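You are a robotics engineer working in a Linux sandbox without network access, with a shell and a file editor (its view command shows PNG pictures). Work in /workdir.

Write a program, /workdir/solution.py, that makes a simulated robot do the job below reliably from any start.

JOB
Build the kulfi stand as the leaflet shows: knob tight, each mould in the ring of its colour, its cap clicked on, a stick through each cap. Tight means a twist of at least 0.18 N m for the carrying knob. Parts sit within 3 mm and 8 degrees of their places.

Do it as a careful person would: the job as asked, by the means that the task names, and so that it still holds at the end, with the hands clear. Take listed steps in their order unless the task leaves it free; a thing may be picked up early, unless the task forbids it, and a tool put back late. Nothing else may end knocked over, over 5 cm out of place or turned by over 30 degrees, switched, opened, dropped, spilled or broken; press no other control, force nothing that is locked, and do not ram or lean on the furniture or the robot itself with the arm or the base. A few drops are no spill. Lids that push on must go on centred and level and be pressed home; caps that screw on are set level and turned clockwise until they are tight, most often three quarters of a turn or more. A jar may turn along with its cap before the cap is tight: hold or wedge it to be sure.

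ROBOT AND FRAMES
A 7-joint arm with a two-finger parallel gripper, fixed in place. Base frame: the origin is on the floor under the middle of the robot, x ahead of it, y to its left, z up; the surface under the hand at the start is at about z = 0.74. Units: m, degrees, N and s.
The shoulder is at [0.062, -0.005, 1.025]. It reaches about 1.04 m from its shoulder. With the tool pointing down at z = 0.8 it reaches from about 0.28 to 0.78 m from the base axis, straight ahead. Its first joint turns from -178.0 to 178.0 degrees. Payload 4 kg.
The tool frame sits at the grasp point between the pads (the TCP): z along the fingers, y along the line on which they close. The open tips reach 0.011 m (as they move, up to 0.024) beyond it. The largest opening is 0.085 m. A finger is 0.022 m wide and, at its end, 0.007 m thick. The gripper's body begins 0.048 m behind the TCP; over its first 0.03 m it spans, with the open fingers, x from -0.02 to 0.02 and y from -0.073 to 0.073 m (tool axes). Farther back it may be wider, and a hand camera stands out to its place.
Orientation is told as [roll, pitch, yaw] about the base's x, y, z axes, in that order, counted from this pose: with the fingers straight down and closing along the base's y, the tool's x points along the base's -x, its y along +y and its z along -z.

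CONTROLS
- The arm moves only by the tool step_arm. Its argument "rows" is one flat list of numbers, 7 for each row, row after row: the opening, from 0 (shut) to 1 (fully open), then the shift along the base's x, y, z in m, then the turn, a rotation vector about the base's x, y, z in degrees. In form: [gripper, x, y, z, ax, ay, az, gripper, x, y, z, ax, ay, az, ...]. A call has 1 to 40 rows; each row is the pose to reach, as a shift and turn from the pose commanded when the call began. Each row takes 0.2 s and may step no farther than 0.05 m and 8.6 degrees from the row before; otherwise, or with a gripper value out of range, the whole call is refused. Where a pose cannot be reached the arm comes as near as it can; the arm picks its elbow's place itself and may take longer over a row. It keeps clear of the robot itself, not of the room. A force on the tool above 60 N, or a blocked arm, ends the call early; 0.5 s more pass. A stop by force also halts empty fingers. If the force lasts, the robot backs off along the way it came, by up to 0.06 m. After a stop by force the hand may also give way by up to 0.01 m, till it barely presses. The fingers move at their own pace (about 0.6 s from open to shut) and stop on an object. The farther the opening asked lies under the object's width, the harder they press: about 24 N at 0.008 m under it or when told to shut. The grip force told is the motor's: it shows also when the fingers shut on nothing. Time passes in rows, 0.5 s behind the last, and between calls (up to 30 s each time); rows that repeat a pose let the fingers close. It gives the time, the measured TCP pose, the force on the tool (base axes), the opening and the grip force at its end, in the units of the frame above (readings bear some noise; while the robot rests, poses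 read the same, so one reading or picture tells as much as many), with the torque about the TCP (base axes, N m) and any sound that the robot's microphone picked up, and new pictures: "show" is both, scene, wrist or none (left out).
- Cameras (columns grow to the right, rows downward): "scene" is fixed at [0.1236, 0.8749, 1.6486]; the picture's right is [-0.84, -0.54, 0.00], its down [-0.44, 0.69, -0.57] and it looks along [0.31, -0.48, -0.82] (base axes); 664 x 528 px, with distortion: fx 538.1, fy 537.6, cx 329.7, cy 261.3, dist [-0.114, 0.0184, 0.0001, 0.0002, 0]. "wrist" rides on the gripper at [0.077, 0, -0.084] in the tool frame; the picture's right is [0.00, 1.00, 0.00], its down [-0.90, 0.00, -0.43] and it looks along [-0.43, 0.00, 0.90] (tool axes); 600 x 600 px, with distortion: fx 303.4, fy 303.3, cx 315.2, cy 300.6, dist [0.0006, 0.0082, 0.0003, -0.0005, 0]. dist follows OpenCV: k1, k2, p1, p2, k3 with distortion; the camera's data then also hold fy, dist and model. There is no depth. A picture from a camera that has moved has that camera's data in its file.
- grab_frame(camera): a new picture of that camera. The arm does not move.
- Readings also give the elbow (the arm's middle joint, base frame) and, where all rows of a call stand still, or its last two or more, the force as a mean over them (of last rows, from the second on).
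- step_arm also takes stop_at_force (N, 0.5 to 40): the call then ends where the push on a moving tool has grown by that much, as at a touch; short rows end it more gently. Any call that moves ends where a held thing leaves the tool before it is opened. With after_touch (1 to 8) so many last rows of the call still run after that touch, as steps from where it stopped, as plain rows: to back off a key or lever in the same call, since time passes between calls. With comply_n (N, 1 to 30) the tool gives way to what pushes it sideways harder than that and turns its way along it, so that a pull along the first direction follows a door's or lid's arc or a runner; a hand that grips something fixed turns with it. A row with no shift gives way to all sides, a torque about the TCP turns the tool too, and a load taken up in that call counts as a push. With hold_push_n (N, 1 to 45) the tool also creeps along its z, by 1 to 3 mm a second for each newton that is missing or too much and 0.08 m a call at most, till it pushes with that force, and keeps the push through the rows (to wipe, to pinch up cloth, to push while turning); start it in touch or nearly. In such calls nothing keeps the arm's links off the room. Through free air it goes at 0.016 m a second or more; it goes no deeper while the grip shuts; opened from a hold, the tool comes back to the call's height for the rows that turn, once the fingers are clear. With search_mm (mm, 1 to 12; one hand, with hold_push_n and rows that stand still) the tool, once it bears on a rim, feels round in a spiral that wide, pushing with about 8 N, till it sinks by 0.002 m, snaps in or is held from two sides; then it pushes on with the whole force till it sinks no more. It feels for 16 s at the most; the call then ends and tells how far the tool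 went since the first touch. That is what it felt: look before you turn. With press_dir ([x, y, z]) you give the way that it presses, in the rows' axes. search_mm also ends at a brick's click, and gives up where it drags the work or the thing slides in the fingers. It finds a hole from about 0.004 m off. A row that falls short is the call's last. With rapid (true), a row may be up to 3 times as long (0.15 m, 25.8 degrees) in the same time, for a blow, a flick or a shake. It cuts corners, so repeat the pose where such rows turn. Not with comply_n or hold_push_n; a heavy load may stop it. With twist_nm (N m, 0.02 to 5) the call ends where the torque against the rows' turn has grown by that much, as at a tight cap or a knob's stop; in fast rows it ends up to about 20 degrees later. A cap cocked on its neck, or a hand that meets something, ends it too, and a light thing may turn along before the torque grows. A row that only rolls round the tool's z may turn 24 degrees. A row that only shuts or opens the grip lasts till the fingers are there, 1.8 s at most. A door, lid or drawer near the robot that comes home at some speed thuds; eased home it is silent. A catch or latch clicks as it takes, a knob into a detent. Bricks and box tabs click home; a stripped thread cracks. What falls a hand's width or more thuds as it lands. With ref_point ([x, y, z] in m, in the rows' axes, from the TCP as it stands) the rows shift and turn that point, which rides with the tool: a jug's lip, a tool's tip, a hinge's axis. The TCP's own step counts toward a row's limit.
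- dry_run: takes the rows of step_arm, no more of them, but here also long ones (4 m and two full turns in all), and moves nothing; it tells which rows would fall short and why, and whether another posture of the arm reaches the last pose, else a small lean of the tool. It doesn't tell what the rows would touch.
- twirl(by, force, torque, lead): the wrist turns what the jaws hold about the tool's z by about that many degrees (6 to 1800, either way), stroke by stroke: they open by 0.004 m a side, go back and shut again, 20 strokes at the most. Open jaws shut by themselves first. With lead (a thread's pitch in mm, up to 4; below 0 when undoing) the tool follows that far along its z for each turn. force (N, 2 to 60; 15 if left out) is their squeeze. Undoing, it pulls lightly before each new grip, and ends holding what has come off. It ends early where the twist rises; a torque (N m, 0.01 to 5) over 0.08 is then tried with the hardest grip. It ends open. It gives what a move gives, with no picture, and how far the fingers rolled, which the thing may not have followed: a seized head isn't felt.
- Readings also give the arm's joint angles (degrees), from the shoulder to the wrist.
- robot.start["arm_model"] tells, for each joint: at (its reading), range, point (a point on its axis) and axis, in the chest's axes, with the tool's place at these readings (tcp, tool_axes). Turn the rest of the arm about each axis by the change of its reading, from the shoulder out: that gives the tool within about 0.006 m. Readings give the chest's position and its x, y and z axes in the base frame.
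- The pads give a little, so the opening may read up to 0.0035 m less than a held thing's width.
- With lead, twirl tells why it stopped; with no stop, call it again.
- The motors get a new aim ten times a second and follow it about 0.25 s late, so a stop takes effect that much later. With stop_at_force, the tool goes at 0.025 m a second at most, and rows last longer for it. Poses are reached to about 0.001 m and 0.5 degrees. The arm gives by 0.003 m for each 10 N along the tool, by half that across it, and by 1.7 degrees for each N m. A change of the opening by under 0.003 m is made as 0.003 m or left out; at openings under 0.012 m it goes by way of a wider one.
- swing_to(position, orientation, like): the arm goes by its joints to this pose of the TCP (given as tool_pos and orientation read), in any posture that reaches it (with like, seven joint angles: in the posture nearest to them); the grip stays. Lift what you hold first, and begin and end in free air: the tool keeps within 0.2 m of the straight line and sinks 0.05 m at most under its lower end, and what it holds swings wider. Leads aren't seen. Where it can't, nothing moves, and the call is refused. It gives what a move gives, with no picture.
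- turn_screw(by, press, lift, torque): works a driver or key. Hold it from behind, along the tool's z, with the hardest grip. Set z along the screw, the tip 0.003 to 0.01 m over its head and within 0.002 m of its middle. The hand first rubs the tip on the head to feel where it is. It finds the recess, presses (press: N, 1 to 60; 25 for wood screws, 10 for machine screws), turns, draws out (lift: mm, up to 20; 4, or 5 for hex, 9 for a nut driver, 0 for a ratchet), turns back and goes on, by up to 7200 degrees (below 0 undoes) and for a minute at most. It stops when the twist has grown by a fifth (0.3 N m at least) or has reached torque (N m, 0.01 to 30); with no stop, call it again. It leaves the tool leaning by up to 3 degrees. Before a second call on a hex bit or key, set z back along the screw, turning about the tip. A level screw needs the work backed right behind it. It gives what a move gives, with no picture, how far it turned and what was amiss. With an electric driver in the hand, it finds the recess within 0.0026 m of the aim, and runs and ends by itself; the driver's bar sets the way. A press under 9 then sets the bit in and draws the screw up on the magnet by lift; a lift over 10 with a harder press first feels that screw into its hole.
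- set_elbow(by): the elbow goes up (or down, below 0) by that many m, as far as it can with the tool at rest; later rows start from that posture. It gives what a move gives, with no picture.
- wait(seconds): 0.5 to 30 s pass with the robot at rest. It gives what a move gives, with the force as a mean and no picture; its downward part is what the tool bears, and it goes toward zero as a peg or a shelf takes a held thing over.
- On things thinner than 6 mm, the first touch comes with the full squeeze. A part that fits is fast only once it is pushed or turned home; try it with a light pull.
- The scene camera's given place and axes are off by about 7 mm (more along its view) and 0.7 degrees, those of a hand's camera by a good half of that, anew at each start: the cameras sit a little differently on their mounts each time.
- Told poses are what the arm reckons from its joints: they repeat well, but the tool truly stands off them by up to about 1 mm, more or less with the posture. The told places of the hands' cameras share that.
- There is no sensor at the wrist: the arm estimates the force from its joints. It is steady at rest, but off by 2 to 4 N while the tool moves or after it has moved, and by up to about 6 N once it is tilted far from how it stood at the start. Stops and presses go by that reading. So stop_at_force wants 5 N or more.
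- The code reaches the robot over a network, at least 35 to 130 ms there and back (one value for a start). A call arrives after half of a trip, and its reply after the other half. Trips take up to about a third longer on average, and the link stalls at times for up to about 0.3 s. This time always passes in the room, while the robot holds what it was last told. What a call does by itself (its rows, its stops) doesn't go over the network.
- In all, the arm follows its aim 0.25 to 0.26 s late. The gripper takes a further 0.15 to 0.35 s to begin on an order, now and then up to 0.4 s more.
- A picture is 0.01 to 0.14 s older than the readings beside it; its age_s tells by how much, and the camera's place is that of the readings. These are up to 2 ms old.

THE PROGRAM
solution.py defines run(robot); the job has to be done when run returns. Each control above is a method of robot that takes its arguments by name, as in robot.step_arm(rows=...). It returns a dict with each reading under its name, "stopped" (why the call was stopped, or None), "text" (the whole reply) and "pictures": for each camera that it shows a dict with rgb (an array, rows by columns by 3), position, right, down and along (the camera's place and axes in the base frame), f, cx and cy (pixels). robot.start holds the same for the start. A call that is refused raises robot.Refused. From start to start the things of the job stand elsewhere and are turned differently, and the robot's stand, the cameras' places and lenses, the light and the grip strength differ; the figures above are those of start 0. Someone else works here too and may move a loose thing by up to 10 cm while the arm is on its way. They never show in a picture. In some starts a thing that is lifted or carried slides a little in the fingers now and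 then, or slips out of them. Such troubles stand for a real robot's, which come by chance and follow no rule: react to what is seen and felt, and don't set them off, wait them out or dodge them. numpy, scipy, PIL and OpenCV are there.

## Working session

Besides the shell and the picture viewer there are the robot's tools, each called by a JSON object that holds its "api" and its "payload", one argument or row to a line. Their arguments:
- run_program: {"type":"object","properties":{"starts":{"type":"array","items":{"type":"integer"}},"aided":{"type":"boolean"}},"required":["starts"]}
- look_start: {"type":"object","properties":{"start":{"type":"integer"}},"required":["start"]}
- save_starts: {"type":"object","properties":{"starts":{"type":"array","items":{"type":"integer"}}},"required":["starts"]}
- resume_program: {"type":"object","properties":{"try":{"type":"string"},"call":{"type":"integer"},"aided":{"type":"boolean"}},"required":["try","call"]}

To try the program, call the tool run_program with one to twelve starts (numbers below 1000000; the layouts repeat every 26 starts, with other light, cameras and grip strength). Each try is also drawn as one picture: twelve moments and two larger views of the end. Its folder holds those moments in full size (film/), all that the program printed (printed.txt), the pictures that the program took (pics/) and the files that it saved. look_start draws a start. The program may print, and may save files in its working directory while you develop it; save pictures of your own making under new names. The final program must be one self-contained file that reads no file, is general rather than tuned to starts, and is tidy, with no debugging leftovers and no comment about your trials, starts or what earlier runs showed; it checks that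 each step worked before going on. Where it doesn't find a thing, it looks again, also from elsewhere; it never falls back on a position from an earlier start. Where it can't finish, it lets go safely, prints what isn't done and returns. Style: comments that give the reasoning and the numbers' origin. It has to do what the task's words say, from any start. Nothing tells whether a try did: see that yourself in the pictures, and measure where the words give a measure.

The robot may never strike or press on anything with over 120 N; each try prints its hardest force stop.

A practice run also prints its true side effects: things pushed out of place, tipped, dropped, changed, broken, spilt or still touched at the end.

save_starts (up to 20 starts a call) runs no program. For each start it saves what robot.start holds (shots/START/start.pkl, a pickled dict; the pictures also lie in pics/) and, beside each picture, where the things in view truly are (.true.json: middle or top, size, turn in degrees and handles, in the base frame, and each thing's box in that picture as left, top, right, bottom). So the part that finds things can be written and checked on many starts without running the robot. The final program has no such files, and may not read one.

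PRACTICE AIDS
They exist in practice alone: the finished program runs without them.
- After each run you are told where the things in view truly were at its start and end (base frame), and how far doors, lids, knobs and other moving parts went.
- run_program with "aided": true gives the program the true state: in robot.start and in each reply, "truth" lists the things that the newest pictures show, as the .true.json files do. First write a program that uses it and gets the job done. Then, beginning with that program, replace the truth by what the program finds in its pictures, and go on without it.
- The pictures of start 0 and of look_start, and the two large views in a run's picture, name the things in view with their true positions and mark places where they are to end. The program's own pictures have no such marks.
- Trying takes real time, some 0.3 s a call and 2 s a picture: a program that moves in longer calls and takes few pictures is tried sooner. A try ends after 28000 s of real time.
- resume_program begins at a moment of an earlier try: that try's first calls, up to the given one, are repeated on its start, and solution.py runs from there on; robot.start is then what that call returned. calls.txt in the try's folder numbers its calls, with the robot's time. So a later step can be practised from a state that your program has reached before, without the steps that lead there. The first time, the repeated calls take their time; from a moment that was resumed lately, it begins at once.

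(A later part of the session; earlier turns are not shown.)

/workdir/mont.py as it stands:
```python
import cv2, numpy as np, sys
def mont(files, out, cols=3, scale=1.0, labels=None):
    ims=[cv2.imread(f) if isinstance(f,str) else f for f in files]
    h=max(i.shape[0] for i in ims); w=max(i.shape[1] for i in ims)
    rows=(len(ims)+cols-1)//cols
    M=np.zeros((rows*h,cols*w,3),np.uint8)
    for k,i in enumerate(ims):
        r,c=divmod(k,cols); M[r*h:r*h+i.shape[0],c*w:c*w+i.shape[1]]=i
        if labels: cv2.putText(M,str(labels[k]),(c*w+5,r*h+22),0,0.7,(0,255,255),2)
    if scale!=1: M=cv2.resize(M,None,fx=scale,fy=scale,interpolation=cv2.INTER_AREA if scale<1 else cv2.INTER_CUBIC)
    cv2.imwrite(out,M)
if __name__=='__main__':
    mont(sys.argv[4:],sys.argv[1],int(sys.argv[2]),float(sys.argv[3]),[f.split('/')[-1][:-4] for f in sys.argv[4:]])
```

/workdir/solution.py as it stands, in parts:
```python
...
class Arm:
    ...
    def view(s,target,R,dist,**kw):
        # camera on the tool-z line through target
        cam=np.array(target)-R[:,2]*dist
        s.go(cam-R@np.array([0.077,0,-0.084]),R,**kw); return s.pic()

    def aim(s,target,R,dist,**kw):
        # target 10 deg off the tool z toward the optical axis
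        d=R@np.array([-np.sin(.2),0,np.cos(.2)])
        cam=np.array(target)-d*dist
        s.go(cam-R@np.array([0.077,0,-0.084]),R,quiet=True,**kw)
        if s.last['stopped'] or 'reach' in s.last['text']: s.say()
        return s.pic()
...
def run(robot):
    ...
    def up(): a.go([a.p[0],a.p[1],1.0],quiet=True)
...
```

View /workdir/v/a.png

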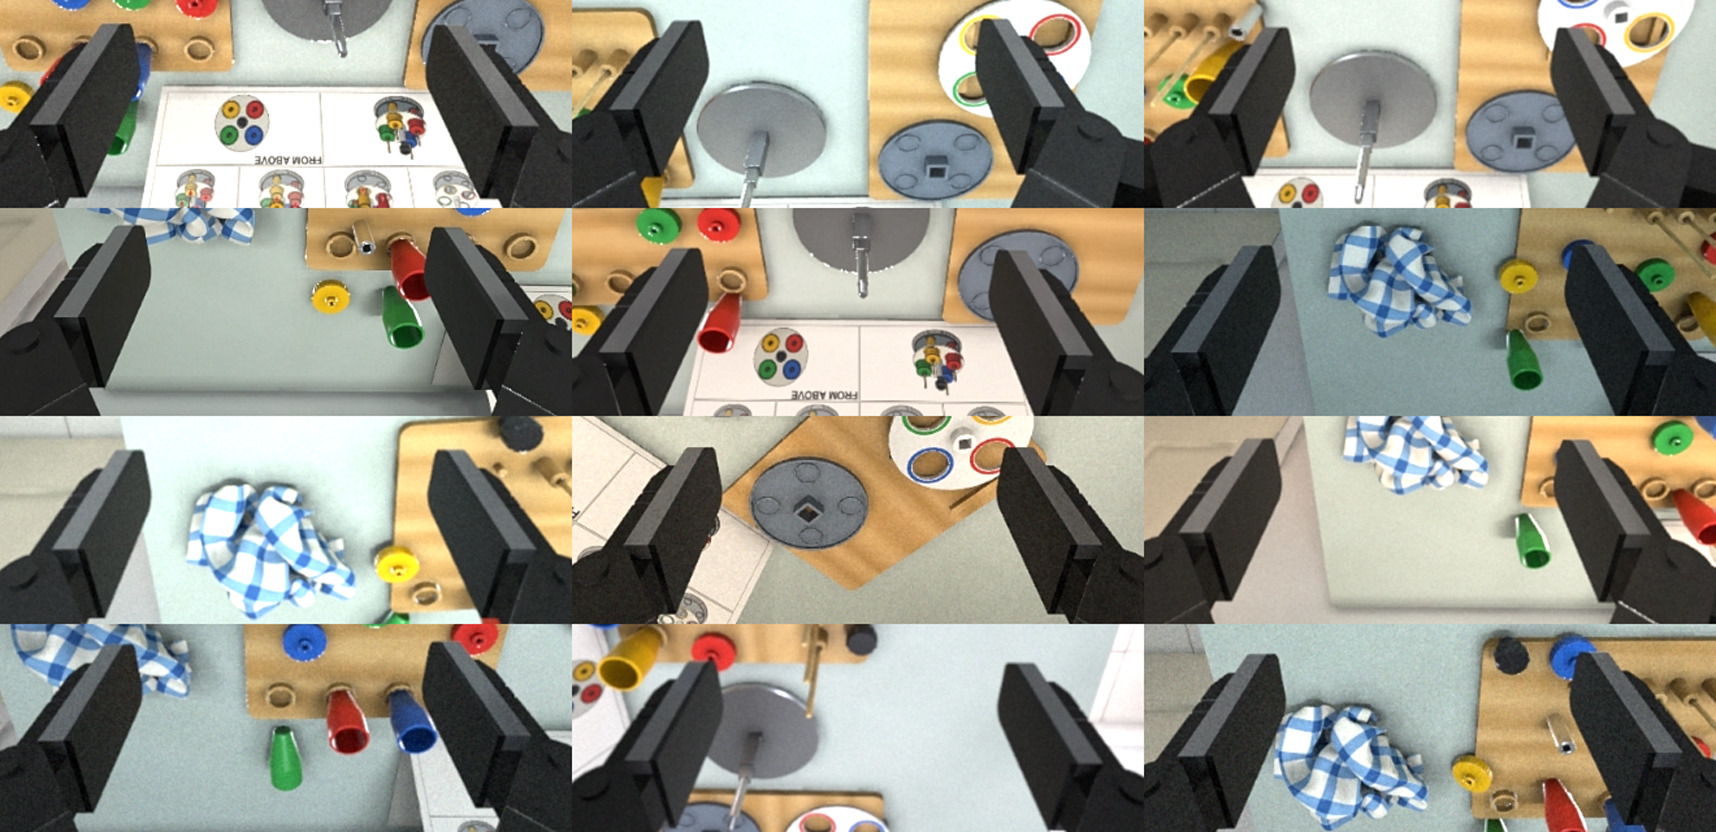

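```bash
cd /workdir; mkdir -p src; cat > src/10_base.py <<'E'
import itertools
import re

import cv2
import numpy as np
from scipy import ndimage
from scipy.optimize import least_squares
from scipy.spatial import cKDTree
from scipy.spatial.transform import Rotation

MM = 0.001
X, Y, Z = np.eye(3)
TABLE_Z = 0.74  # told with the job; the parts' true heights are measured


class Setback(Exception):
    """A step did not work; the caller looks again and makes a new plan."""


# ---------------------------------------------------------------- geometry
# A pose is a 4x4 matrix. Angles are in degrees.

def unit(v):
    v = np.asarray(v, float)
    return v / np.maximum(np.linalg.norm(v, axis=-1, keepdims=True), 1e-12)


def norm(v):
    return np.linalg.norm(v, axis=-1)


def wrap(angle, period=360.0):
    return (angle + period / 2) % period - period / 2


def heading(v):
    return np.degrees(np.arctan2(v[1], v[0]))


def towards(angle):
    return np.array([np.cos(np.radians(angle)), np.sin(np.radians(angle)), 0.0])


def angle_between(a, b):
    return np.degrees(np.arccos(np.clip(unit(a) @ unit(b), -1, 1)))


def cross(a, b):
    return np.array([a[1] * b[2] - a[2] * b[1], a[2] * b[0] - a[0] * b[2], a[0] * b[1] - a[1] * b[0]])


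def signed_angle(a, b, axis):
    return np.degrees(np.arctan2(cross(a, b) @ axis, a @ b))


def turn(axis, angle):
    return cv2.Rodrigues(np.radians(angle) * np.asarray(axis, float))[0]


def rotvec(matrix):
    return Rotation.from_matrix(matrix[:3, :3]).as_rotvec(degrees=True)


def pose(position=(0, 0, 0), axes=None):
    result = np.eye(4)
    result[:3, 3] = position
    if axes is not None:
        result[:3, :3] = axes
    return result


def inverse(frame):
    return pose(-frame[:3, :3].T @ frame[:3, 3], frame[:3, :3].T)


def apply(frame, points):
    return np.asarray(points, float) @ frame[:3, :3].T + frame[:3, 3]


def shifted(frame, shift):
    return pose(frame[:3, 3] + shift, frame[:3, :3])


def turned_about(frame, point, rotation):
    return pose(point + rotation @ (frame[:3, 3] - point), rotation @ frame[:3, :3])


def shortest_turn(a, b):
    """The smallest rotation that takes direction a to direction b."""
    axis = cross(a, b)
    if norm(axis) < 1e-9:
        axis = cross(a, X if abs(a[0]) < 0.9 else Y)
    return turn(unit(axis), angle_between(a, b))


def blend(a, b, share):
    between = rotvec(b[:3, :3] @ a[:3, :3].T)
    return pose(a[:3, 3] + share * (b[:3, 3] - a[:3, 3]), turn(between, share) @ a[:3, :3])


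def gap(a, b):
    """Distance and angle between two poses."""
    cosine = (np.trace(a[:3, :3].T @ b[:3, :3]) - 1) / 2
    return norm(a[:3, 3] - b[:3, 3]), np.degrees(np.arccos(np.clip(cosine, -1, 1)))


def tool_axes(camera_side, lean=0.0):
    """Fingers down, closing on a level line, with the camera towards the heading camera_side.

    A positive lean swings the fingertips towards that side, which brings the camera on top.
    """
    return turn(Z, camera_side) @ turn(Y, -lean) @ np.diag([1.0, -1.0, -1.0])
E
cat > src/20_arm.py <<'E'
# ---------------------------------------------------------------- the arm

class Kinematics:
    """The arm with its elbow straight up (third joint at zero), which is the posture it is kept in."""

    # Well inside the joints' ranges: beyond 130 degrees at the last joint the arm swings its elbow
    # out, and near zero at the fourth and sixth it is stretched or its wrist flips.
    LOW = np.array([-170, -20, -1, 17, -125, 14, -140])
    HIGH = np.array([170, 115, 1, 138, 125, 112, 140])

    def __init__(self, start):
        model = start["arm_model"]
        points = np.array(model["point"])
        self.shoulder = np.array(start["chest position"]) + [*points[0, :2], points[1, 2]]
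        self.upper = norm(points[3] - points[1])
        self.fore = norm(points[5] - points[3])
        self.hand = norm(points[5] - model["tcp"])

    def azimuth(self, point):
        return heading(np.asarray(point)[:2] - self.shoulder[:2])

    def radius(self, point):
        return norm(np.asarray(point)[:2] - self.shoulder[:2])

    def joints(self, tool):
        """Joint angles for a tool pose; an arm that is too short comes out stretched."""
        along = tool[:3, 2]
        wrist = tool[:3, 3] - self.hand * along - self.shoulder
        cosine = (wrist @ wrist - self.upper ** 2 - self.fore ** 2) / (2 * self.upper * self.fore)
        elbow = np.arccos(np.clip(cosine, -1, 1))
        lift = (np.arctan2(np.hypot(wrist[0], wrist[1]), wrist[2])
                - np.arctan2(self.fore * np.sin(elbow), self.upper + self.fore * np.cos(elbow)))
        swing = heading(wrist)
        forearm = np.sin(lift + elbow) * towards(swing) + np.cos(lift + elbow) * Z
        hinge = unit(cross(forearm, along))
        return np.array([swing, np.degrees(lift), 0.0, np.degrees(elbow),
                         signed_angle(towards(swing + 90), hinge, -forearm), angle_between(forearm, along),
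                         signed_angle(hinge, -tool[:3, 1], -along)])

    def tool(self, q):
        upper = turn(Z, q[0]) @ turn(Y, q[1])
        fore = upper @ turn(Y, q[3])
        axes = fore @ turn(Z, -q[4]) @ turn(Y, q[5]) @ turn(Z, 180 - q[6])
        return pose(self.shoulder + self.upper * upper[:, 2] + self.fore * fore[:, 2] + self.hand * axes[:, 2], axes)

    def margin(self, tool):
        """Degrees left to the nearest joint limit; below zero the pose is not to be used."""
        q = self.joints(tool)
        return np.delete(np.minimum(q - self.LOW, self.HIGH - q), 2).min()


class Arm:
    """Moves the tool through poses and keeps track of what was last commanded."""

    FULL_OPENING = 0.085

    def __init__(self, robot):
        self.robot = robot
        self.kin = Kinematics(robot.start)
        self.reply = robot.start
        self.aim = self.tool
        self.opening = self.FULL_OPENING

    @property
    def tool(self):
        axes = Rotation.from_euler("xyz", self.reply["orientation"], degrees=True).as_matrix()
        return pose(self.reply["tool_pos"], axes @ np.diag([-1.0, 1.0, -1.0]))

    @property
    def width(self):
        return self.reply["width"]

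    @property
    def force(self):
        return np.array(self.reply["force"])

    def call(self, control, **arguments):
        """Runs a control that leaves the tool at a pose of its own choosing."""
        self.reply = getattr(self.robot, control)(**arguments)
        self.aim = self.tool
        return self.reply

    def follow(self, poses, **options):
        """One row for each pose. Returns whether all of them were run."""
        for first in range(0, len(poses), 40):
            chunk, origin = poses[first:first + 40], self.aim
            rows = [[min(self.opening / self.FULL_OPENING, 1.0), *(p[:3, 3] - origin[:3, 3]),
                     *rotvec(p[:3, :3] @ origin[:3, :3].T)] for p in chunk]
            self.call("step_arm", rows=np.ravel(rows).tolist(), **options)
            if self.reply["stopped"] or "out of reach" in self.reply["text"]:
                return False
            if "hold_push_n" not in options:
                self.aim = chunk[-1]
        return True

    def through(self, waypoints, step=0.03, **options):
        """Straight lines through the waypoints, at most step and 7 degrees a row (0.2 s)."""
        poses, last = [], self.aim
        for waypoint in waypoints:
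            distance, angle = gap(last, waypoint)
            count = max(1, int(np.ceil(max(distance / step, angle / 7.0))))
            poses += [blend(last, waypoint, (i + 1) / count) for i in range(count)]
            last = waypoint
        return self.follow(poses, **options)

    def line(self, target, step=0.03, **options):
        return self.through([target], step, **options)

    def arc(self, start, end):
        """Poses between two others, even in the joints: so they are in reach and never wind the wrist up."""
        a, b = self.kin.joints(start), self.kin.joints(end)
        count = max(1, int(np.ceil(np.abs(b - a).max() / 6.0)))
        return [self.kin.tool(a + (b - a) * i / count) for i in range(1, count)] + [end]

    def grip(self, opening):
        self.opening = max(opening, 0.0)
        self.follow([self.aim] * 2)

    def swing(self, target):
        """Goes to a pose by the joints, ending with the elbow up."""
        axes = target[:3, :3] @ np.diag([-1.0, 1.0, -1.0])
        self.call("swing_to", position=target[:3, 3].tolist(), like=self.kin.joints(target).tolist(),
                  orientation=Rotation.from_matrix(axes).as_euler("xyz", degrees=True).tolist())
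E
cat > t1.py <<'E'
exec(open('src/10_base.py').read()); exec(open('src/20_arm.py').read())
import pickle
from mont import mont
np.set_printoptions(precision=3,suppress=True,linewidth=200)
d=pickle.load(open('shots/1/start.pkl','rb')); K=Kinematics(d)
def ori(r,p,y): return Rotation.from_euler('xyz',[r,p,y],degrees=True).as_matrix()@np.diag([-1.,1,-1])
T=pose([0.7422, 0.3734, 0.9976],ori(0,-40,0)); q=K.joints(T); print(q,gap(K.tool(q),T),'ref [34.7, 47.1, -7.0, 57.6, 39.9, 48.6, 122.0]')
ims=[]
for i in range(26):
    d=pickle.load(open(f'shots/{i}/start.pkl','rb')); P=d['pictures']['scene']
    g=np.arange(-1.2,1.2,0.005); xx,yy=np.meshgrid(g,g,indexing='ij'); W=np.stack([xx,yy,0*xx+.75],-1)
    C=(W-P['position'])@np.array([P['right'],P['down'],P['along']]).T
    n=C[...,:2]/np.maximum(C[...,2:],1e-3); r2=(n**2).sum(-1,keepdims=True); k=P['dist']
    uv=n*(1+k[0]*r2+k[1]*r2**2)*P['f']+[P['cx'],P['cy']]; uv[r2[...,0]>1.2]=-5
    o=cv2.remap(P['rgb'],uv.astype(np.float32),None,cv2.INTER_LINEAR)
    h=cv2.cvtColor(o,cv2.COLOR_RGB2HSV); m=(h[...,0]>10)&(h[...,0]<26)&(h[...,1]>80)&(h[...,2]>40)
    o[m]=(255,0,255); ims.append(o[180:,:,::-1])
mont(ims,'v/a.png',6,0.6,list(range(26)))
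E
python3 t1.py
```

```text
[ 37.705  46.708   0.     57.771  32.607  46.849 125.737] (np.float64(1.2412670766236366e-16), np.float64(1.2074182697257333e-06)) ref [34.7, 47.1, -7.0, 57.6, 39.9, 48.6, 122.0]
```

View /workdir/v/a.png

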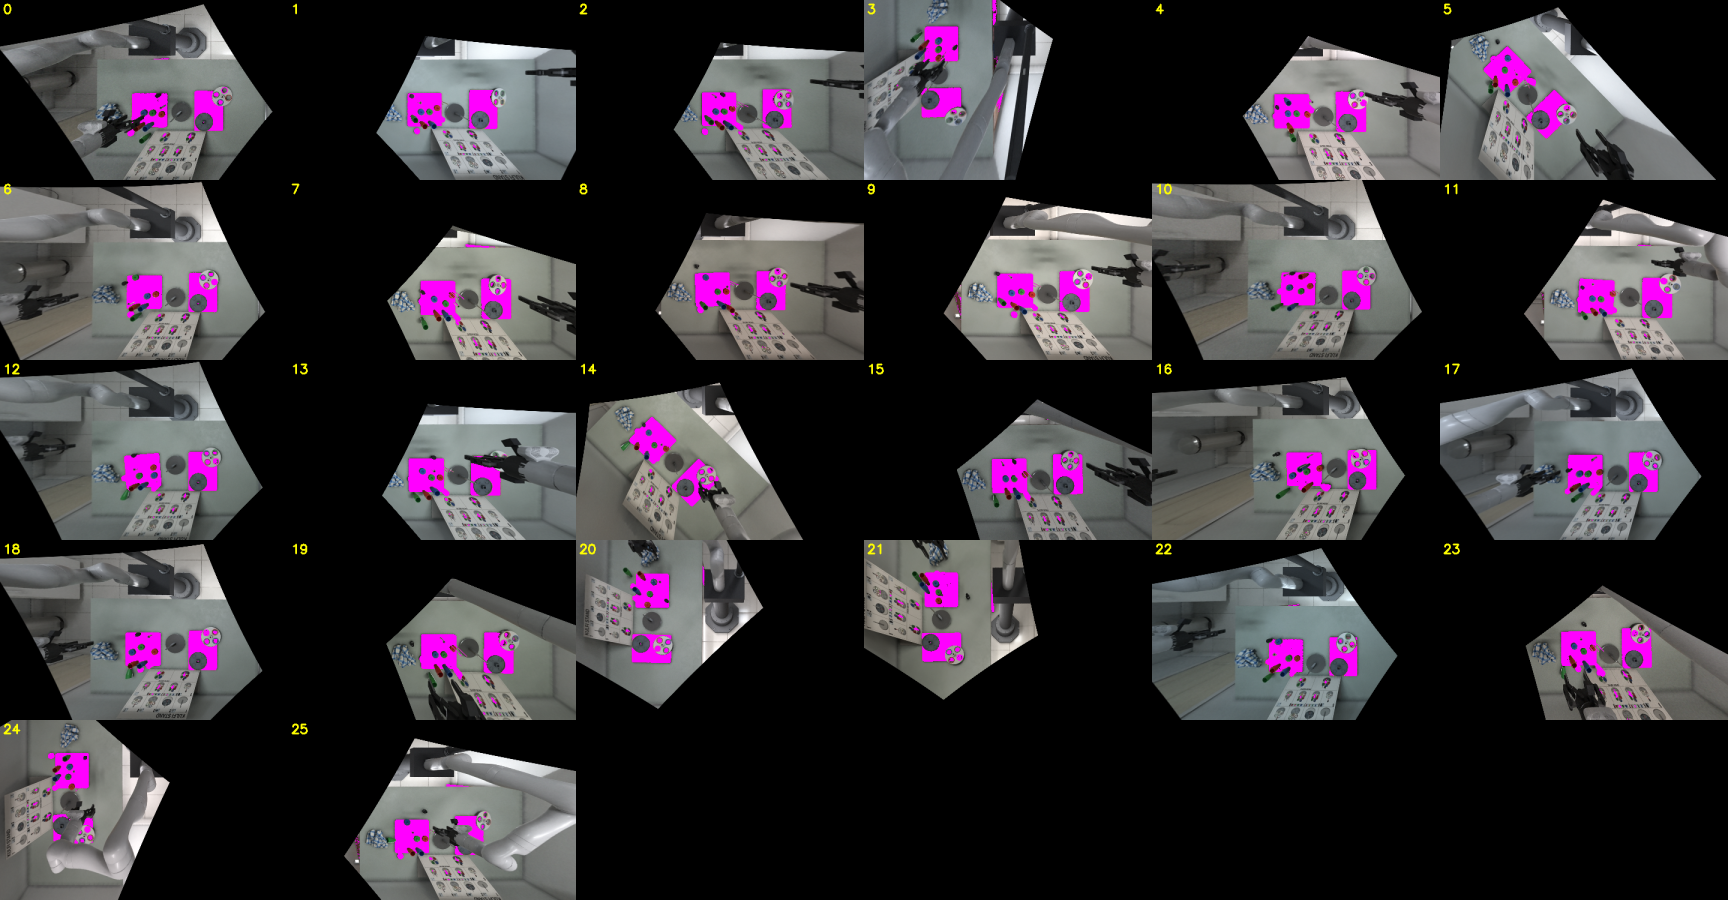

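```bash
cd /workdir; cat > src/30_view.py <<'E'
# ---------------------------------------------------------------- pictures

class Mount:
    """Where the wrist camera sits on the tool: as told, and the correction that calibration finds."""

    def __init__(self):
        self.samples = []
        self.told = np.eye(4)
        self.correction = np.eye(4)

    def note(self, tool, camera):
        # The tool's angles are told to 0.1 degrees only, so the told mount is averaged.
        self.samples.append(inverse(tool) @ camera)
        mean = np.mean(self.samples, axis=0)
        self.told = pose(mean[:3, 3], Rotation.from_matrix(mean[:3, :3]).as_matrix())

    @property
    def true(self):
        return self.told @ self.correction


class View:
    """One picture with the place of its camera."""

    def __init__(self, picture, mount=None, width=None):
        self.rgb = np.ascontiguousarray(picture["rgb"])
        axes = np.array([picture["right"], picture["down"], picture["along"]]).T
        self.told = pose(picture["position"], Rotation.from_matrix(axes).as_matrix())
        self.focal = np.array([picture["f"], picture.get("fy", picture["f"])])
        self.centre = np.array([picture["cx"], picture["cy"]])
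        self.dist = np.array(picture.get("dist", np.zeros(5)), float)
        self.mount, self.width = mount, width
        self.maps = {}

    @property
    def camera(self):
        return self.told if self.mount is None else self.told @ self.mount.correction

    @property
    def eye(self):
        return self.camera[:3, 3]

    @property
    def tool(self):
        return self.told @ inverse(self.mount.told)

    def pixels(self, local):
        """Pixels of points in the camera's frame; NaN behind it and where the lens model folds over."""
        depth = np.where(local[..., 2] > 5 * MM, local[..., 2], np.nan)
        x, y = local[..., 0] / depth, local[..., 1] / depth
        r2 = x * x + y * y
        k1, k2, p1, p2, k3 = self.dist
        radial = np.where(r2 < 2.5, 1 + r2 * (k1 + r2 * (k2 + r2 * k3)), np.nan)
        return np.stack([x * radial + 2 * p1 * x * y + p2 * (r2 + 2 * x * x),
                         y * radial + 2 * p2 * x * y + p1 * (r2 + 2 * y * y)], -1) * self.focal + self.centre

    def project(self, points):
        return self.pixels(apply(inverse(self.camera), points))

    def local_rays(self, pixels):
        matrix = np.array([[self.focal[0], 0, self.centre[0]], [0, self.focal[1], self.centre[1]], [0, 0, 1]])
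        flat = cv2.undistortPoints(np.asarray(pixels, float).reshape(-1, 1, 2), matrix, self.dist)[:, 0]
        return unit(np.c_[flat, np.ones(len(flat))])

    def rays(self, pixels):
        return self.local_rays(pixels) @ self.camera[:3, :3].T


def sample(image, pixels, outside=0.0):
    """The image's values at an array of pixels of any shape, between the pixels' centres."""
    flat = np.nan_to_num(pixels.reshape(-1, 2), nan=-9.0).astype(np.float32)
    count = len(flat)
    flat = np.vstack([flat, np.zeros((512 - count % 512, 2), np.float32)])  # remap wants a short-sided grid
    values = cv2.remap(image, flat.reshape(-1, 512, 2), None, cv2.INTER_LINEAR, borderValue=[outside] * 4)
    return values.reshape(len(flat), *image.shape[2:])[:count].reshape(pixels.shape[:-1] + image.shape[2:])


def level_grid(centre, half, step, z):
    """Points of a level square."""
    steps = np.arange(-half, half + step / 2, step)
    x, y = np.meshgrid(centre[0] + steps, centre[1] + steps, indexing="ij")
    return np.stack([x, y, np.full_like(x, z)], -1)
E
cat > collect.py <<'E'
import pickle
def work_area(view,kin):
    grid=level_grid(kin.shoulder,1.1,5*MM,TABLE_Z+0.01)
    hsv=cv2.cvtColor(sample(view.rgb,view.project(grid)),cv2.COLOR_RGB2HSV)
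    wood=(hsv[...,0]>10)&(hsv[...,0]<26)&(hsv[...,1]>80)&(hsv[...,2]>40)
    wood=ndimage.binary_opening(ndimage.binary_closing(wood,iterations=2),iterations=5)
    (cx,cy),(a,b),ang=cv2.minAreaRect(grid[wood][:,:2].astype(np.float32))
    away=ang+(90 if a>b else 0); c=np.array([cx,cy,TABLE_Z])
    away=kin.azimuth(c)+wrap(away-kin.azimuth(c),180)
    return pose(c,turn(Z,away))
def run(robot):
    np.set_printoptions(precision=4,suppress=True,linewidth=200)
    arm=Arm(robot); K=arm.kin; mount=Mount(); shots=[]
    mount.note(arm.tool,View(robot.start['pictures']['wrist']).told)
    area=work_area(View(robot.start['pictures']['scene']),K)
    def viewpose(eye,target,roll):
        d=unit(np.array(target)-eye)
        R=tool_axes(K.azimuth(eye)+roll); R=shortest_turn(R@unit([-0.17,0,1]),d)@R
        return pose(eye-R@mount.true[:3,3],R)
    def reach(eye,target,roll):
        eye=np.array(eye)
        for i in range(60):
            T=viewpose(eye,target,roll)
            if K.margin(T)>0: return T
            if K.joints(T)[3]<20: eye=eye-0.01*towards(K.azimuth(eye))
            elif abs(K.joints(T)[6])>135: roll*=0.9
            else: eye=eye+0.01*towards(K.azimuth(eye))
    def shot(tag):
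        r=robot.grab_frame(camera='wrist'); P=dict(r['pictures']['wrist'])
        P.update(tag=tag,tool=arm.tool,aim=arm.aim,width=arm.width,q=arm.reply['joint angles'],F=arm.reply['force']); shots.append(P)
    first=True
    plan=[((-0.15,v,0.29),(0.02,v*0.85,0),r) for v,r in zip((-0.42,-0.21,0,0.2,0.38),(-90,90,-120,120,60))]
    plan+=[((0.08,v,0.30),(0.02,v*0.95,0),r) for v,r in zip((0.36,0.12,-0.1,-0.27,-0.44),(0,-70,70,0,-60))]
    for e,t,r in plan:
        T=reach(apply(area,e),apply(area,t),r)
        if first: arm.swing(shifted(T,0.04*Z)); first=False
        arm.through(arm.arc(arm.aim,T)); shot('survey')
    truth=robot.start['truth']
    if DETAIL:
      for name,dist,dz in (('kulfi stand',0.16,0.03),('drip dish',0.16,0),('holder plate',0.16,0),('carrying knob',0.2,0),('spacer tube',0.22,0),('yellow mould cap',0.2,0),('green mould',0.18,0)):
        c=np.array([t for t in truth if t['name']==name][0]['centre'])+dz*Z
        for az,el,roll in ((0,0,0),(140,45,-120),(220,45,120),(180,30,0)):
            e=c+dist*(np.cos(np.radians(el))*Z+np.sin(np.radians(el))*towards(K.azimuth(c)+az))
            lo=0.82 if name in('drip dish','holder plate') else 0.905
            for k in range(30):
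                T=reach(e,c,roll)
                if T is None or T[2,3]>lo: break
                e=c+(e-c)*1.04
            if T is None: continue
            if name=='drip dish' and el==0 or name=='carrying knob' and el==0:
                up=pose([*(K.shoulder+0.6*towards(K.azimuth(arm.aim[:3,3])))[:2],0.95],tool_axes(K.azimuth(arm.aim[:3,3])))
                arm.through(arm.arc(arm.aim,up))
                up=pose([*(K.shoulder+0.6*towards(K.azimuth(c)))[:2],0.95],tool_axes(K.azimuth(c)))
                arm.through(arm.arc(arm.aim,up))
            arm.through(arm.arc(arm.aim,T)); shot(name)
    T=pose([*apply(area,(-0.27,0,0))[:2],0.95],tool_axes(K.azimuth(area[:3,3])))
    arm.through(arm.arc(arm.aim,T))
    for w in (0.085,0.045,0.02):
        arm.grip(w); shot('fingers')
    pickle.dump(dict(shots=shots,truth=truth,area=area,start={k:v for k,v in robot.start.items()}),open('data.pkl','wb'))
E
(cat src/10_base.py src/20_arm.py src/30_view.py collect.py; echo "DETAIL=True") > solution.py
```

```text
(no output)
```

{"api": "run_program", "payload": {
  "starts": [19,18,21],
  "aided": true
}}

```text
start 19: the program crashed; ended at 5 s after 3 calls; force stops 0; side effects: none; picture: runs/006_start19/film.png
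truly, at the start (base frame, m): kulfi stand middle [0.583, 0.304, 0.806], turned -96.0 degrees; drip dish middle [0.707, 0.515, 0.759], turned -91.0 degrees; holder plate middle [0.509, 0.614, 0.767], turned -24.0 degrees; spacer tube middle [0.498, 0.063, 0.771], turned 49.0 degrees; red mould middle [0.715, 0.017, 0.786], turned -90.0 degrees; bamboo stick middle [0.53, 0.157, 0.812], turned -90.0 degrees; yellow mould middle [0.715, 0.157, 0.786], turned -90.0 degrees; bamboo stick middle [0.53, 0.122, 0.812], turned -90.0 degrees; green mould middle [0.802, -0.022, 0.776], turned 112.0 degrees; bamboo stick middle [0.53, 0.087, 0.812], turned -90.0 degrees; blue mould middle [0.715, 0.087, 0.786], turned -90.0 degrees; bamboo stick middle [0.53, 0.052, 0.812], turned -90.0 degrees; carrying knob middle [0.548, -0.171, 0.756], turned 151.0 degrees; red mould cap middle [0.579, 0.161, 0.76], turned 42.0 degrees; yellow mould cap middle [0.671, -0.085, 0.76], turned -5.0 degrees; green mould cap middle [0.63, 0.087, 0.76], turned -90.0 degrees
truly, at the end (base frame, m): kulfi stand middle [0.583, 0.304, 0.806], turned -96.0 degrees; drip dish middle [0.707, 0.515, 0.759], turned -91.0 degrees; holder plate middle [0.509, 0.614, 0.767], turned -24.0 degrees; spacer tube middle [0.498, 0.063, 0.771], turned 49.0 degrees; red mould middle [0.715, 0.017, 0.786], turned -90.0 degrees; bamboo stick middle [0.53, 0.157, 0.812], turned -90.0 degrees; yellow mould middle [0.715, 0.157, 0.786], turned -90.0 degrees; bamboo stick middle [0.53, 0.122, 0.812], turned -90.0 degrees; green mould middle [0.802, -0.022, 0.776], turned 112.0 degrees; bamboo stick middle [0.53, 0.087, 0.812], turned -90.0 degrees; blue mould middle [0.715, 0.087, 0.786], turned -90.0 degrees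; bamboo stick middle [0.53, 0.052, 0.812], turned -90.0 degrees; carrying knob middle [0.548, -0.171, 0.756], turned 151.0 degrees; red mould cap middle [0.579, 0.161, 0.76], turned 42.0 degrees; yellow mould cap middle [0.671, -0.085, 0.76], turned -5.0 degrees; green mould cap middle [0.63, 0.087, 0.76], turned -90.0 degrees
Traceback (most recent call last):
  File "solution.py", line 354, in run
    arm.through(arm.arc(arm.aim,T)); shot('survey')
                ~~~~~~~^^^^^^^^^^^
  File "solution.py", line 223, in arc
    a, b = self.kin.joints(start), self.kin.joints(end)
                                   ~~~~~~~~~~~~~~~^^^^^
  File "solution.py", line 139, in joints
    along = tool[:3, 2]
            ~~~~^^^^^^^
TypeError: 'NoneType' object is not subscriptable

start 18: the program crashed; ended at 5 s after 3 calls; force stops 0; side effects: none; picture: runs/006_start18/film.png
truly, at the start (base frame, m): kulfi stand middle [0.565, 0.268, 0.806], turned 176.0 degrees; drip dish middle [0.705, 0.463, 0.759], turned -90.0 degrees; holder plate middle [0.501, 0.568, 0.767], turned -86.0 degrees; spacer tube middle [0.498, 0.084, 0.771], turned 150.0 degrees; red mould middle [0.715, -0.033, 0.786], turned -90.0 degrees; bamboo stick middle [0.53, 0.107, 0.812], turned -90.0 degrees; yellow mould middle [0.715, 0.107, 0.786], turned -90.0 degrees; bamboo stick middle [0.53, 0.072, 0.812], turned -90.0 degrees; green mould middle [0.807, -0.098, 0.758], turned 93.0 degrees; bamboo stick middle [0.53, 0.037, 0.812], turned -90.0 degrees; blue mould middle [0.715, 0.037, 0.786], turned -90.0 degrees; bamboo stick middle [0.53, 0.002, 0.812], turned -90.0 degrees; carrying knob middle [0.487, -0.021, 0.766], turned 20.0 degrees; red mould cap middle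 [0.63, 0.107, 0.76], turned -90.0 degrees; yellow mould cap middle [0.784, -0.017, 0.75], turned 95.0 degrees; green mould cap middle [0.593, -0.003, 0.76], turned 68.0 degrees
truly, at the end (base frame, m): kulfi stand middle [0.565, 0.268, 0.806], turned 176.0 degrees; drip dish middle [0.705, 0.463, 0.759], turned -90.0 degrees; holder plate middle [0.501, 0.568, 0.767], turned -86.0 degrees; spacer tube middle [0.498, 0.084, 0.771], turned 150.0 degrees; red mould middle [0.715, -0.033, 0.786], turned -90.0 degrees; bamboo stick middle [0.53, 0.107, 0.812], turned -90.0 degrees; yellow mould middle [0.715, 0.107, 0.786], turned -90.0 degrees; bamboo stick middle [0.53, 0.072, 0.812], turned -90.0 degrees; green mould middle [0.807, -0.098, 0.758], turned 93.0 degrees; bamboo stick middle [0.53, 0.037, 0.812], turned -90.0 degrees; blue mould middle [0.715, 0.037, 0.786], turned -90.0 degrees; bamboo stick middle [0.53, 0.002, 0.812], turned -90.0 degrees; carrying knob middle [0.487, -0.021, 0.766], turned 20.0 degrees; red mould cap middle [0.63, 0.107, 0.76], turned -90.0 degrees; yellow mould cap middle [0.784, -0.017, 0.75], turned 95.0 degrees; green mould cap middle [0.593, -0.003, 0.76], turned 68.0 degrees
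Traceback (most recent call last):
  File "solution.py", line 354, in run
    arm.through(arm.arc(arm.aim,T)); shot('survey')
                ~~~~~~~^^^^^^^^^^^
  File "solution.py", line 223, in arc
    a, b = self.kin.joints(start), self.kin.joints(end)
                                   ~~~~~~~~~~~~~~~^^^^^
  File "solution.py", line 139, in joints
    along = tool[:3, 2]
            ~~~~^^^^^^^
TypeError: 'NoneType' object is not subscriptable

start 21: the program crashed; ended at 4 s after 3 calls; force stops 0; side effects: none; picture: runs/006_start21/film.png
truly, at the start (base frame, m): kulfi stand middle [0.354, -0.565, 0.806], turned 174.0 degrees; drip dish middle [0.556, -0.649, 0.759], turned -179.0 degrees; holder plate middle [0.66, -0.447, 0.766], turned 108.0 degrees; spacer tube middle [0.191, -0.53, 0.771], turned -44.0 degrees; red mould middle [0.067, -0.665, 0.786], turned 180.0 degrees; bamboo stick middle [0.207, -0.48, 0.812], turned 180.0 degrees; yellow mould middle [0.059, -0.503, 0.786], turned -20.0 degrees; bamboo stick middle [0.172, -0.48, 0.812], turned -180.0 degrees; green mould middle [0.043, -0.732, 0.776], turned -90.0 degrees; bamboo stick middle [0.137, -0.48, 0.812], turned 180.0 degrees; blue mould middle [0.137, -0.665, 0.786], turned 180.0 degrees; bamboo stick middle [0.102, -0.48, 0.812], turned -180.0 degrees; carrying knob middle [0.166, -0.338, 0.756], turned 27.0 degrees; red mould cap middle [0.207, -0.58, 0.76], turned 180.0 degrees; yellow mould cap middle [-0.018, -0.591, 0.76], turned 102.0 degrees; green mould cap middle [0.137, -0.58, 0.76], turned 180.0 degrees
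truly, at the end (base frame, m): kulfi stand middle [0.354, -0.565, 0.806], turned 174.0 degrees; drip dish middle [0.556, -0.649, 0.759], turned -179.0 degrees; holder plate middle [0.66, -0.447, 0.766], turned 108.0 degrees; spacer tube middle [0.191, -0.53, 0.771], turned -44.0 degrees; red mould middle [0.067, -0.665, 0.786], turned 180.0 degrees; bamboo stick middle [0.207, -0.48, 0.812], turned 180.0 degrees; yellow mould middle [0.059, -0.503, 0.786], turned -20.0 degrees; bamboo stick middle [0.172, -0.48, 0.812], turned -180.0 degrees; green mould middle [0.043, -0.732, 0.776], turned -90.0 degrees; bamboo stick middle [0.137, -0.48, 0.812], turned 180.0 degrees; blue mould middle [0.137, -0.665, 0.786], turned 180.0 degrees; bamboo stick middle [0.102, -0.48, 0.812], turned -180.0 degrees; carrying knob middle [0.166, -0.338, 0.756], turned 27.0 degrees; red mould cap middle [0.207, -0.58, 0.76], turned 180.0 degrees; yellow mould cap middle [-0.018, -0.591, 0.76], turned 102.0 degrees; green mould cap middle [0.137, -0.58, 0.76], turned 180.0 degrees
Traceback (most recent call last):
  File "solution.py", line 354, in run
    arm.through(arm.arc(arm.aim,T)); shot('survey')
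                ~~~~~~~^^^^^^^^^^^
  File "solution.py", line 223, in arc
    a, b = self.kin.joints(start), self.kin.joints(end)
                                   ~~~~~~~~~~~~~~~^^^^^
  File "solution.py", line 139, in joints
    along = tool[:3, 2]
            ~~~~^^^^^^^
TypeError: 'NoneType' object is not subscriptable
```

```bash
cd /workdir; python3 - <<'E'
s=open('collect.py').read()
a=s.index("    def reach("); b=s.index("    def shot(")
s=s[:a]+'''    def reach(eye,target,roll):
        eye=np.array(eye)
        for dr,k in sorted(itertools.product(np.arange(-0.25,0.16,0.01),(1,.8,.6,.3,0)),key=lambda x:abs(x[0])+0.1*(1-x[1])):
            T=viewpose(eye+dr*towards(K.azimuth(eye)),target,roll*k)
            if K.margin(T)>2 and abs(K.joints(T)[4])<80: return T
'''+s[b:]
open('collect.py','w').write(s)
E
(cat src/10_base.py src/20_arm.py src/30_view.py collect.py; echo "DETAIL=True") > solution.py
cat > mock.py <<'E'
import pickle,json,sys,runpy,numpy as np,os
from scipy.spatial.transform import Rotation as R
class Mock:
    class Refused(Exception): pass
    def __init__(s,i):
        s.start=pickle.load(open(f'/workdir/shots/{i}/start.pkl','rb'))
        s.start['truth']=json.load(open(f'/workdir/shots/{i}/pics/000_scene.true.json'))['things']
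        s.cur=dict(s.start); s.minz=9
    def step_arm(s,rows,**k):
        r=np.reshape(rows,(-1,7)); c=s.cur=dict(s.cur)
        s.minz=min(s.minz,(c['tool_pos'][2]+r[:,3]).min())
        c['tool_pos']=list(c['tool_pos']+r[-1,1:4]); c['orientation']=list((R.from_rotvec(r[-1,4:],degrees=True)*R.from_euler('xyz',c['orientation'],degrees=True)).as_euler('xyz',degrees=True)); return c
    def swing_to(s,position,orientation,like):
        c=s.cur=dict(s.cur); c['tool_pos']=position; c['orientation']=orientation; return c
    def grab_frame(s,camera): return s.cur
if __name__=='__main__':
    g=runpy.run_path('/workdir/solution.py'); os.chdir('/tmp')
    for i in sys.argv[1:]:
        m=Mock(int(i)); g['run'](m); print(i,m.minz,len(pickle.load(open('data.pkl','rb'))['shots']))
E
python3 mock.py 19 18 21
```

```text
19 0.6987240132789113 41
18 0.7037131296461399 41
21 0.7014339436992243 41
```

```bash
cd /workdir; sed -i 's/        s.minz=min(s.minz,/        if (c["tool_pos"][2]+r[:,3]).min()<0.8: print(np.round(c["tool_pos"]+r[:,1:4],2).tolist())\n        s.minz=min(s.minz,/' mock.py; python3 mock.py 19 | cut -c1-900
```

```text
[[0.65, 0.47, 0.82], [0.65, 0.47, 0.81], [0.65, 0.47, 0.81], [0.64, 0.47, 0.8], [0.64, 0.47, 0.8], [0.64, 0.47, 0.8], [0.63, 0.46, 0.8], [0.63, 0.46, 0.8], [0.63, 0.47, 0.8], [0.63, 0.47, 0.8], [0.62, 0.47, 0.8], [0.62, 0.47, 0.8], [0.62, 0.47, 0.8], [0.61, 0.48, 0.8], [0.61, 0.48, 0.81], [0.61, 0.49, 0.81], [0.6, 0.49, 0.81], [0.6, 0.5, 0.81], [0.59, 0.51, 0.82], [0.58, 0.52, 0.82], [0.58, 0.53, 0.82], [0.57, 0.54, 0.82], [0.56, 0.55, 0.83]]
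[[0.57, 0.53, 0.82], [0.57, 0.52, 0.81], [0.57, 0.5, 0.8], [0.57, 0.49, 0.79], [0.57, 0.47, 0.78], [0.57, 0.46, 0.77], [0.57, 0.45, 0.76], [0.57, 0.44, 0.76], [0.56, 0.43, 0.75], [0.56, 0.42, 0.74], [0.56, 0.41, 0.74], [0.56, 0.41, 0.73], [0.55, 0.4, 0.72], [0.55, 0.39, 0.72], [0.55, 0.39, 0.72], [0.54, 0.38, 0.71], [0.54, 0.38, 0.71], [0.54, 0.38, 0.71], [0.53, 0.38, 0.7], [0.53, 0.37, 0.7], [0.53, 0.37, 0.7], [0.53, 0.37, 0.7], [0.53, 0.37, 0.7], [0.53, 0.37, 0.7], [0.53, 0.38, 0.7], [0.53, 0.38, 0.7], [0.53, 0.38, 0.7], [0.53, 0.38, 0.71], [0.54, 0.38, 0.71], [0.54, 0.39, 0.71], [0.55, 0.39, 0.72], [0.55, 0.39, 0.72], [0.56, 0.39, 0.73], [0.57, 0.39, 0.73], [0.57, 0.39, 0.74], [0.58, 0.39, 0.74], [0.59, 0.4, 0.75], [0.6, 0.4, 0.76], [0.61, 0.39, 0.76], [0.62, 0.39, 0.77]]
[[0.64, 0.39, 0.78], [0.65, 0.39, 0.79], [0.66, 0.38, 0.8], [0.67, 0.38, 0.81], [0.69, 0.37, 0.81], [0.7, 0.37, 0.82]]
[[0.69, 0.37, 0.82], [0.69, 0.37, 0.81], [0.68, 0.37, 0.8], [0.67, 0.38, 0.79], [0.67, 0.38, 0.79], [0.66, 0.38, 0.78], [0.66, 0.38, 0.78], [0.65, 0.38, 0.78], [0.65, 0.38, 0.77], [0.65, 0.38, 0.77], [0.65, 0.38, 0.77], [0.64, 0.39, 0.77], [0.64, 0.39, 0.77], [0.64, 0.39, 0.77], [0.64, 0.39, 0.77], [0.64, 0.4, 0.78], [0.64, 0.4, 0.78], [0.64, 0.41, 0.79], [0.64, 0.41, 0.79], [0.64, 0.42, 0.8], [0.64, 0.43, 0.8], [0.64, 0.44, 0.81], [0.64, 0.45, 0.81], [0.63, 0.46, 0.82]]
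[[0.47, 0.56, 0.82], [0.46, 0.56, 0.82], [0.46, 0.56, 0.81], [0.45, 0.55, 0.81], [0.45, 0.55, 0.81], [0.45, 0.55, 0.8], [0.44, 0.55, 0.8], [0.44, 0.55, 0.8], [0.44, 0.55, 0.8], [0.43, 0.55, 0.8], [0.43, 0.55, 0.8], [0.43, 0.55, 0.8], [0.43, 0.55, 0.8], [0.42, 0.56, 0.8], [0.42, 0.56, 0.8], [0.42, 0.57, 0.8], [0.41, 0.57, 0.81], [0.41, 0.58, 0.81], [0.4, 0.58, 0.81], [0.4, 0.59, 0.81], [0.39, 0.6, 0.82], [0.38, 0.61, 0.82], [0.37, 0.61, 0.82]]
[[0.38, 0.6, 0.81], [0.39, 0.59, 0.81], [0.39, 0.57, 0.8], [0.4, 0.56, 0.79], [0.4, 0.55, 0.78], [0.4, 0.53, 0.77], [0.4, 0.52, 0.77], [0.4, 0.51, 0.76], [0.4, 0.5, 0.75], [0.4, 0.49, 0.75], [0.4, 0.48, 0.74], [0.4, 0.47, 0.74], [0.4, 0.47, 0.73], [0.4, 0.46, 0.73], [0.39, 0.46, 0.72], [0.39, 0.45, 0.72], [0.39, 0.45, 0.72], [0.39, 0.44, 0.72], [0.39, 0.44, 0.71], [0.38, 0.44, 0.71], [0.38, 0.44, 0.71], [0.38, 0.44, 0.71], [0.38, 0.44, 0.71], [0.38, 0.44, 0.71], [0.38, 0.44, 0.71], [0.38, 0.44, 0.71], [0.38, 0.44, 0.71], [0.38, 0.45, 0.72], [0.38, 0.45, 0.72], [0.39, 0.45, 0.72], [0.39, 0.46, 0.72], [0.4, 0.46, 0.73], [0.4, 0.46, 0.73], [0.41, 0.47, 0.74], [0.41, 0.47, 0.74], [0.42, 0.48, 0.75], [0.43, 0.48, 0.75], [0.44, 0.48, 0.76], [0.45, 0.48, 0.77], [0.46, 0.49, 0.77]]
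[[0.48, 0.49, 0.78], [0.49, 0.49, 0.79], [0.5, 0.49, 0.8], [0.52, 0.49, 0.81], [0.53, 0.49, 0.81], [0.55, 0.49, 0.82]]
[[0.54, 0.49, 0.81], [0.53, 0.49, 0.81], [0.52, 0.48, 0.8], [0.52, 0.48, 0.79], [0.51, 0.48, 0.79], [0.5, 0.48, 0.78], [0.5, 0.48, 0.78], [0.5, 0.48, 0.78], [0.49, 0.48, 0.77], [0.49, 0.48, 0.77], [0.49, 0.48, 0.77], [0.49, 0.48, 0.77], [0.48, 0.48, 0.77], [0.48, 0.49, 0.78], [0.48, 0.49, 0.78], [0.48, 0.49, 0.78], [0.48, 0.5, 0.79], [0.48, 0.5, 0.79], [0.47, 0.51, 0.8], [0.47, 0.52, 0.8], [0.47, 0.53, 0.81], [0.46, 0.54, 0.82], [0.46, 0.55, 0.82]]
[[0.66, 0.12, 0.9], [0.65, 0.11, 0.89], [0.64, 0.09, 0.89], [0.63, 0.08, 0.88], [0.63, 0.07, 0.87], [0.62, 0.05, 0.86], [0.61, 0.04, 0.86], [0.6, 0.03, 0.85], [0.59, 0.03, 0.84], [0.58, 0.02, 0.84], [0.58, 0.01, 0.83], [0.57, 0.01, 0.83], [0.56, 0.0, 0.82], [0.55, -0.0, 0.82], [0.55, -0.01, 0.81], [0.54, -0.01, 0.81], [0.54, -0.01, 0.81], [0.53, -0.01, 0.8], [0.53, -0.01, 0.8], [0.53, -0.01, 0.8], [0.53, -0.01, 0.8], [0.53, -0.01, 0.8], [0.53, -0.01, 0.8], [0.53, -0.01, 0.8], [0.53, -0.01, 0.8], [0.53, -0.02, 0.8], [0.53, -0.02, 0.8], [0.54, -0.02, 0.81], [0.54, -0.02, 0.81], [0.55, -0.02, 0.81], [0.55, -0.03, 0.82], [0.56, -0.03, 0.82], [0.57, -0.04, 0.83], [0.57, -0.04, 0.83], [0.58, -0.05, 0.84], [0.59, -0.06, 0.84], [0.6, -0.07, 0.85], [0.6, -0.08, 0.86], [0.61, -0.09, 0.86], [0.62, -0.1, 0.87]]
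19 0.6987240132789113 41
```

```bash
cd /workdir; python3 - <<'E'
s=open('src/20_arm.py').read()
a=s.index("    def arc("); b=s.index("    def grip(")
s=s[:a]+s[b:]
a=s.index("    def tool(self, q)"); b=s.index("    def margin(")
s=s[:a]+s[b:]
a=s.index("\n\nclass Arm")
s=s[:a]+'''
    def polar(self, tool):
        """A pose as azimuth, radius, height, lean (a level rotation vector) and spin about the fingers."""
        azimuth = self.azimuth(tool[:3, 3])
        axes = turn(Z, -azimuth) @ tool[:3, :3]
        lean = shortest_turn(-Z, axes[:, 2])
        last_joint = self.joints(tool)[6]
        spin = last_joint + wrap(heading(lean.T @ axes[:, 0]) - last_joint)
        return np.array([azimuth, self.radius(tool[:3, 3]), tool[2, 3], *rotvec(lean), spin])

    def from_polar(self, values):
        azimuth, radius, height, *lean, spin = values
        return pose([*(self.shoulder + radius * towards(azimuth))[:2], height],
                    turn(Z, azimuth) @ turn(lean, 1) @ tool_axes(spin))

    def drawn_in(self, tool):
        """The pose, moved level towards the shoulder as far as it takes to be in reach."""
        inwards = -towards(self.azimuth(tool[:3, 3] - self.hand * tool[:3, 2]))
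        for _ in range(150):
            if self.joints(tool)[3] >= self.LOW[3]:
                break
            tool = shifted(tool, 3 * MM * inwards)
        return tool

    def arc(self, start, end):
        """Poses from start to end, round the shoulder, spinning the way that does not wind the wrist up."""
        a, b = self.polar(start), self.polar(end)
        count = int(np.ceil(max(gap(start, end)[0] / 0.025, np.abs(b - a).max() / 6.0, 1)))
        return [self.drawn_in(self.from_polar(a + (b - a) * i / count)) for i in range(1, count)] + [end]
'''+s[a:]
open('src/20_arm.py','w').write(s)
s=open('collect.py').read().replace('arm.arc','K.arc').replace("lo=0.82 if","lo=0.85 if")
open('collect.py','w').write(s)
E
(cat src/10_base.py src/20_arm.py src/30_view.py collect.py; echo "DETAIL=True") > solution.py;  python3 mock.py 19 18 21| cut -c1-300
```

```text
19 0.8503703164334488 41
18 0.8503053439784907 41
21 0.8506814791583528 41
```

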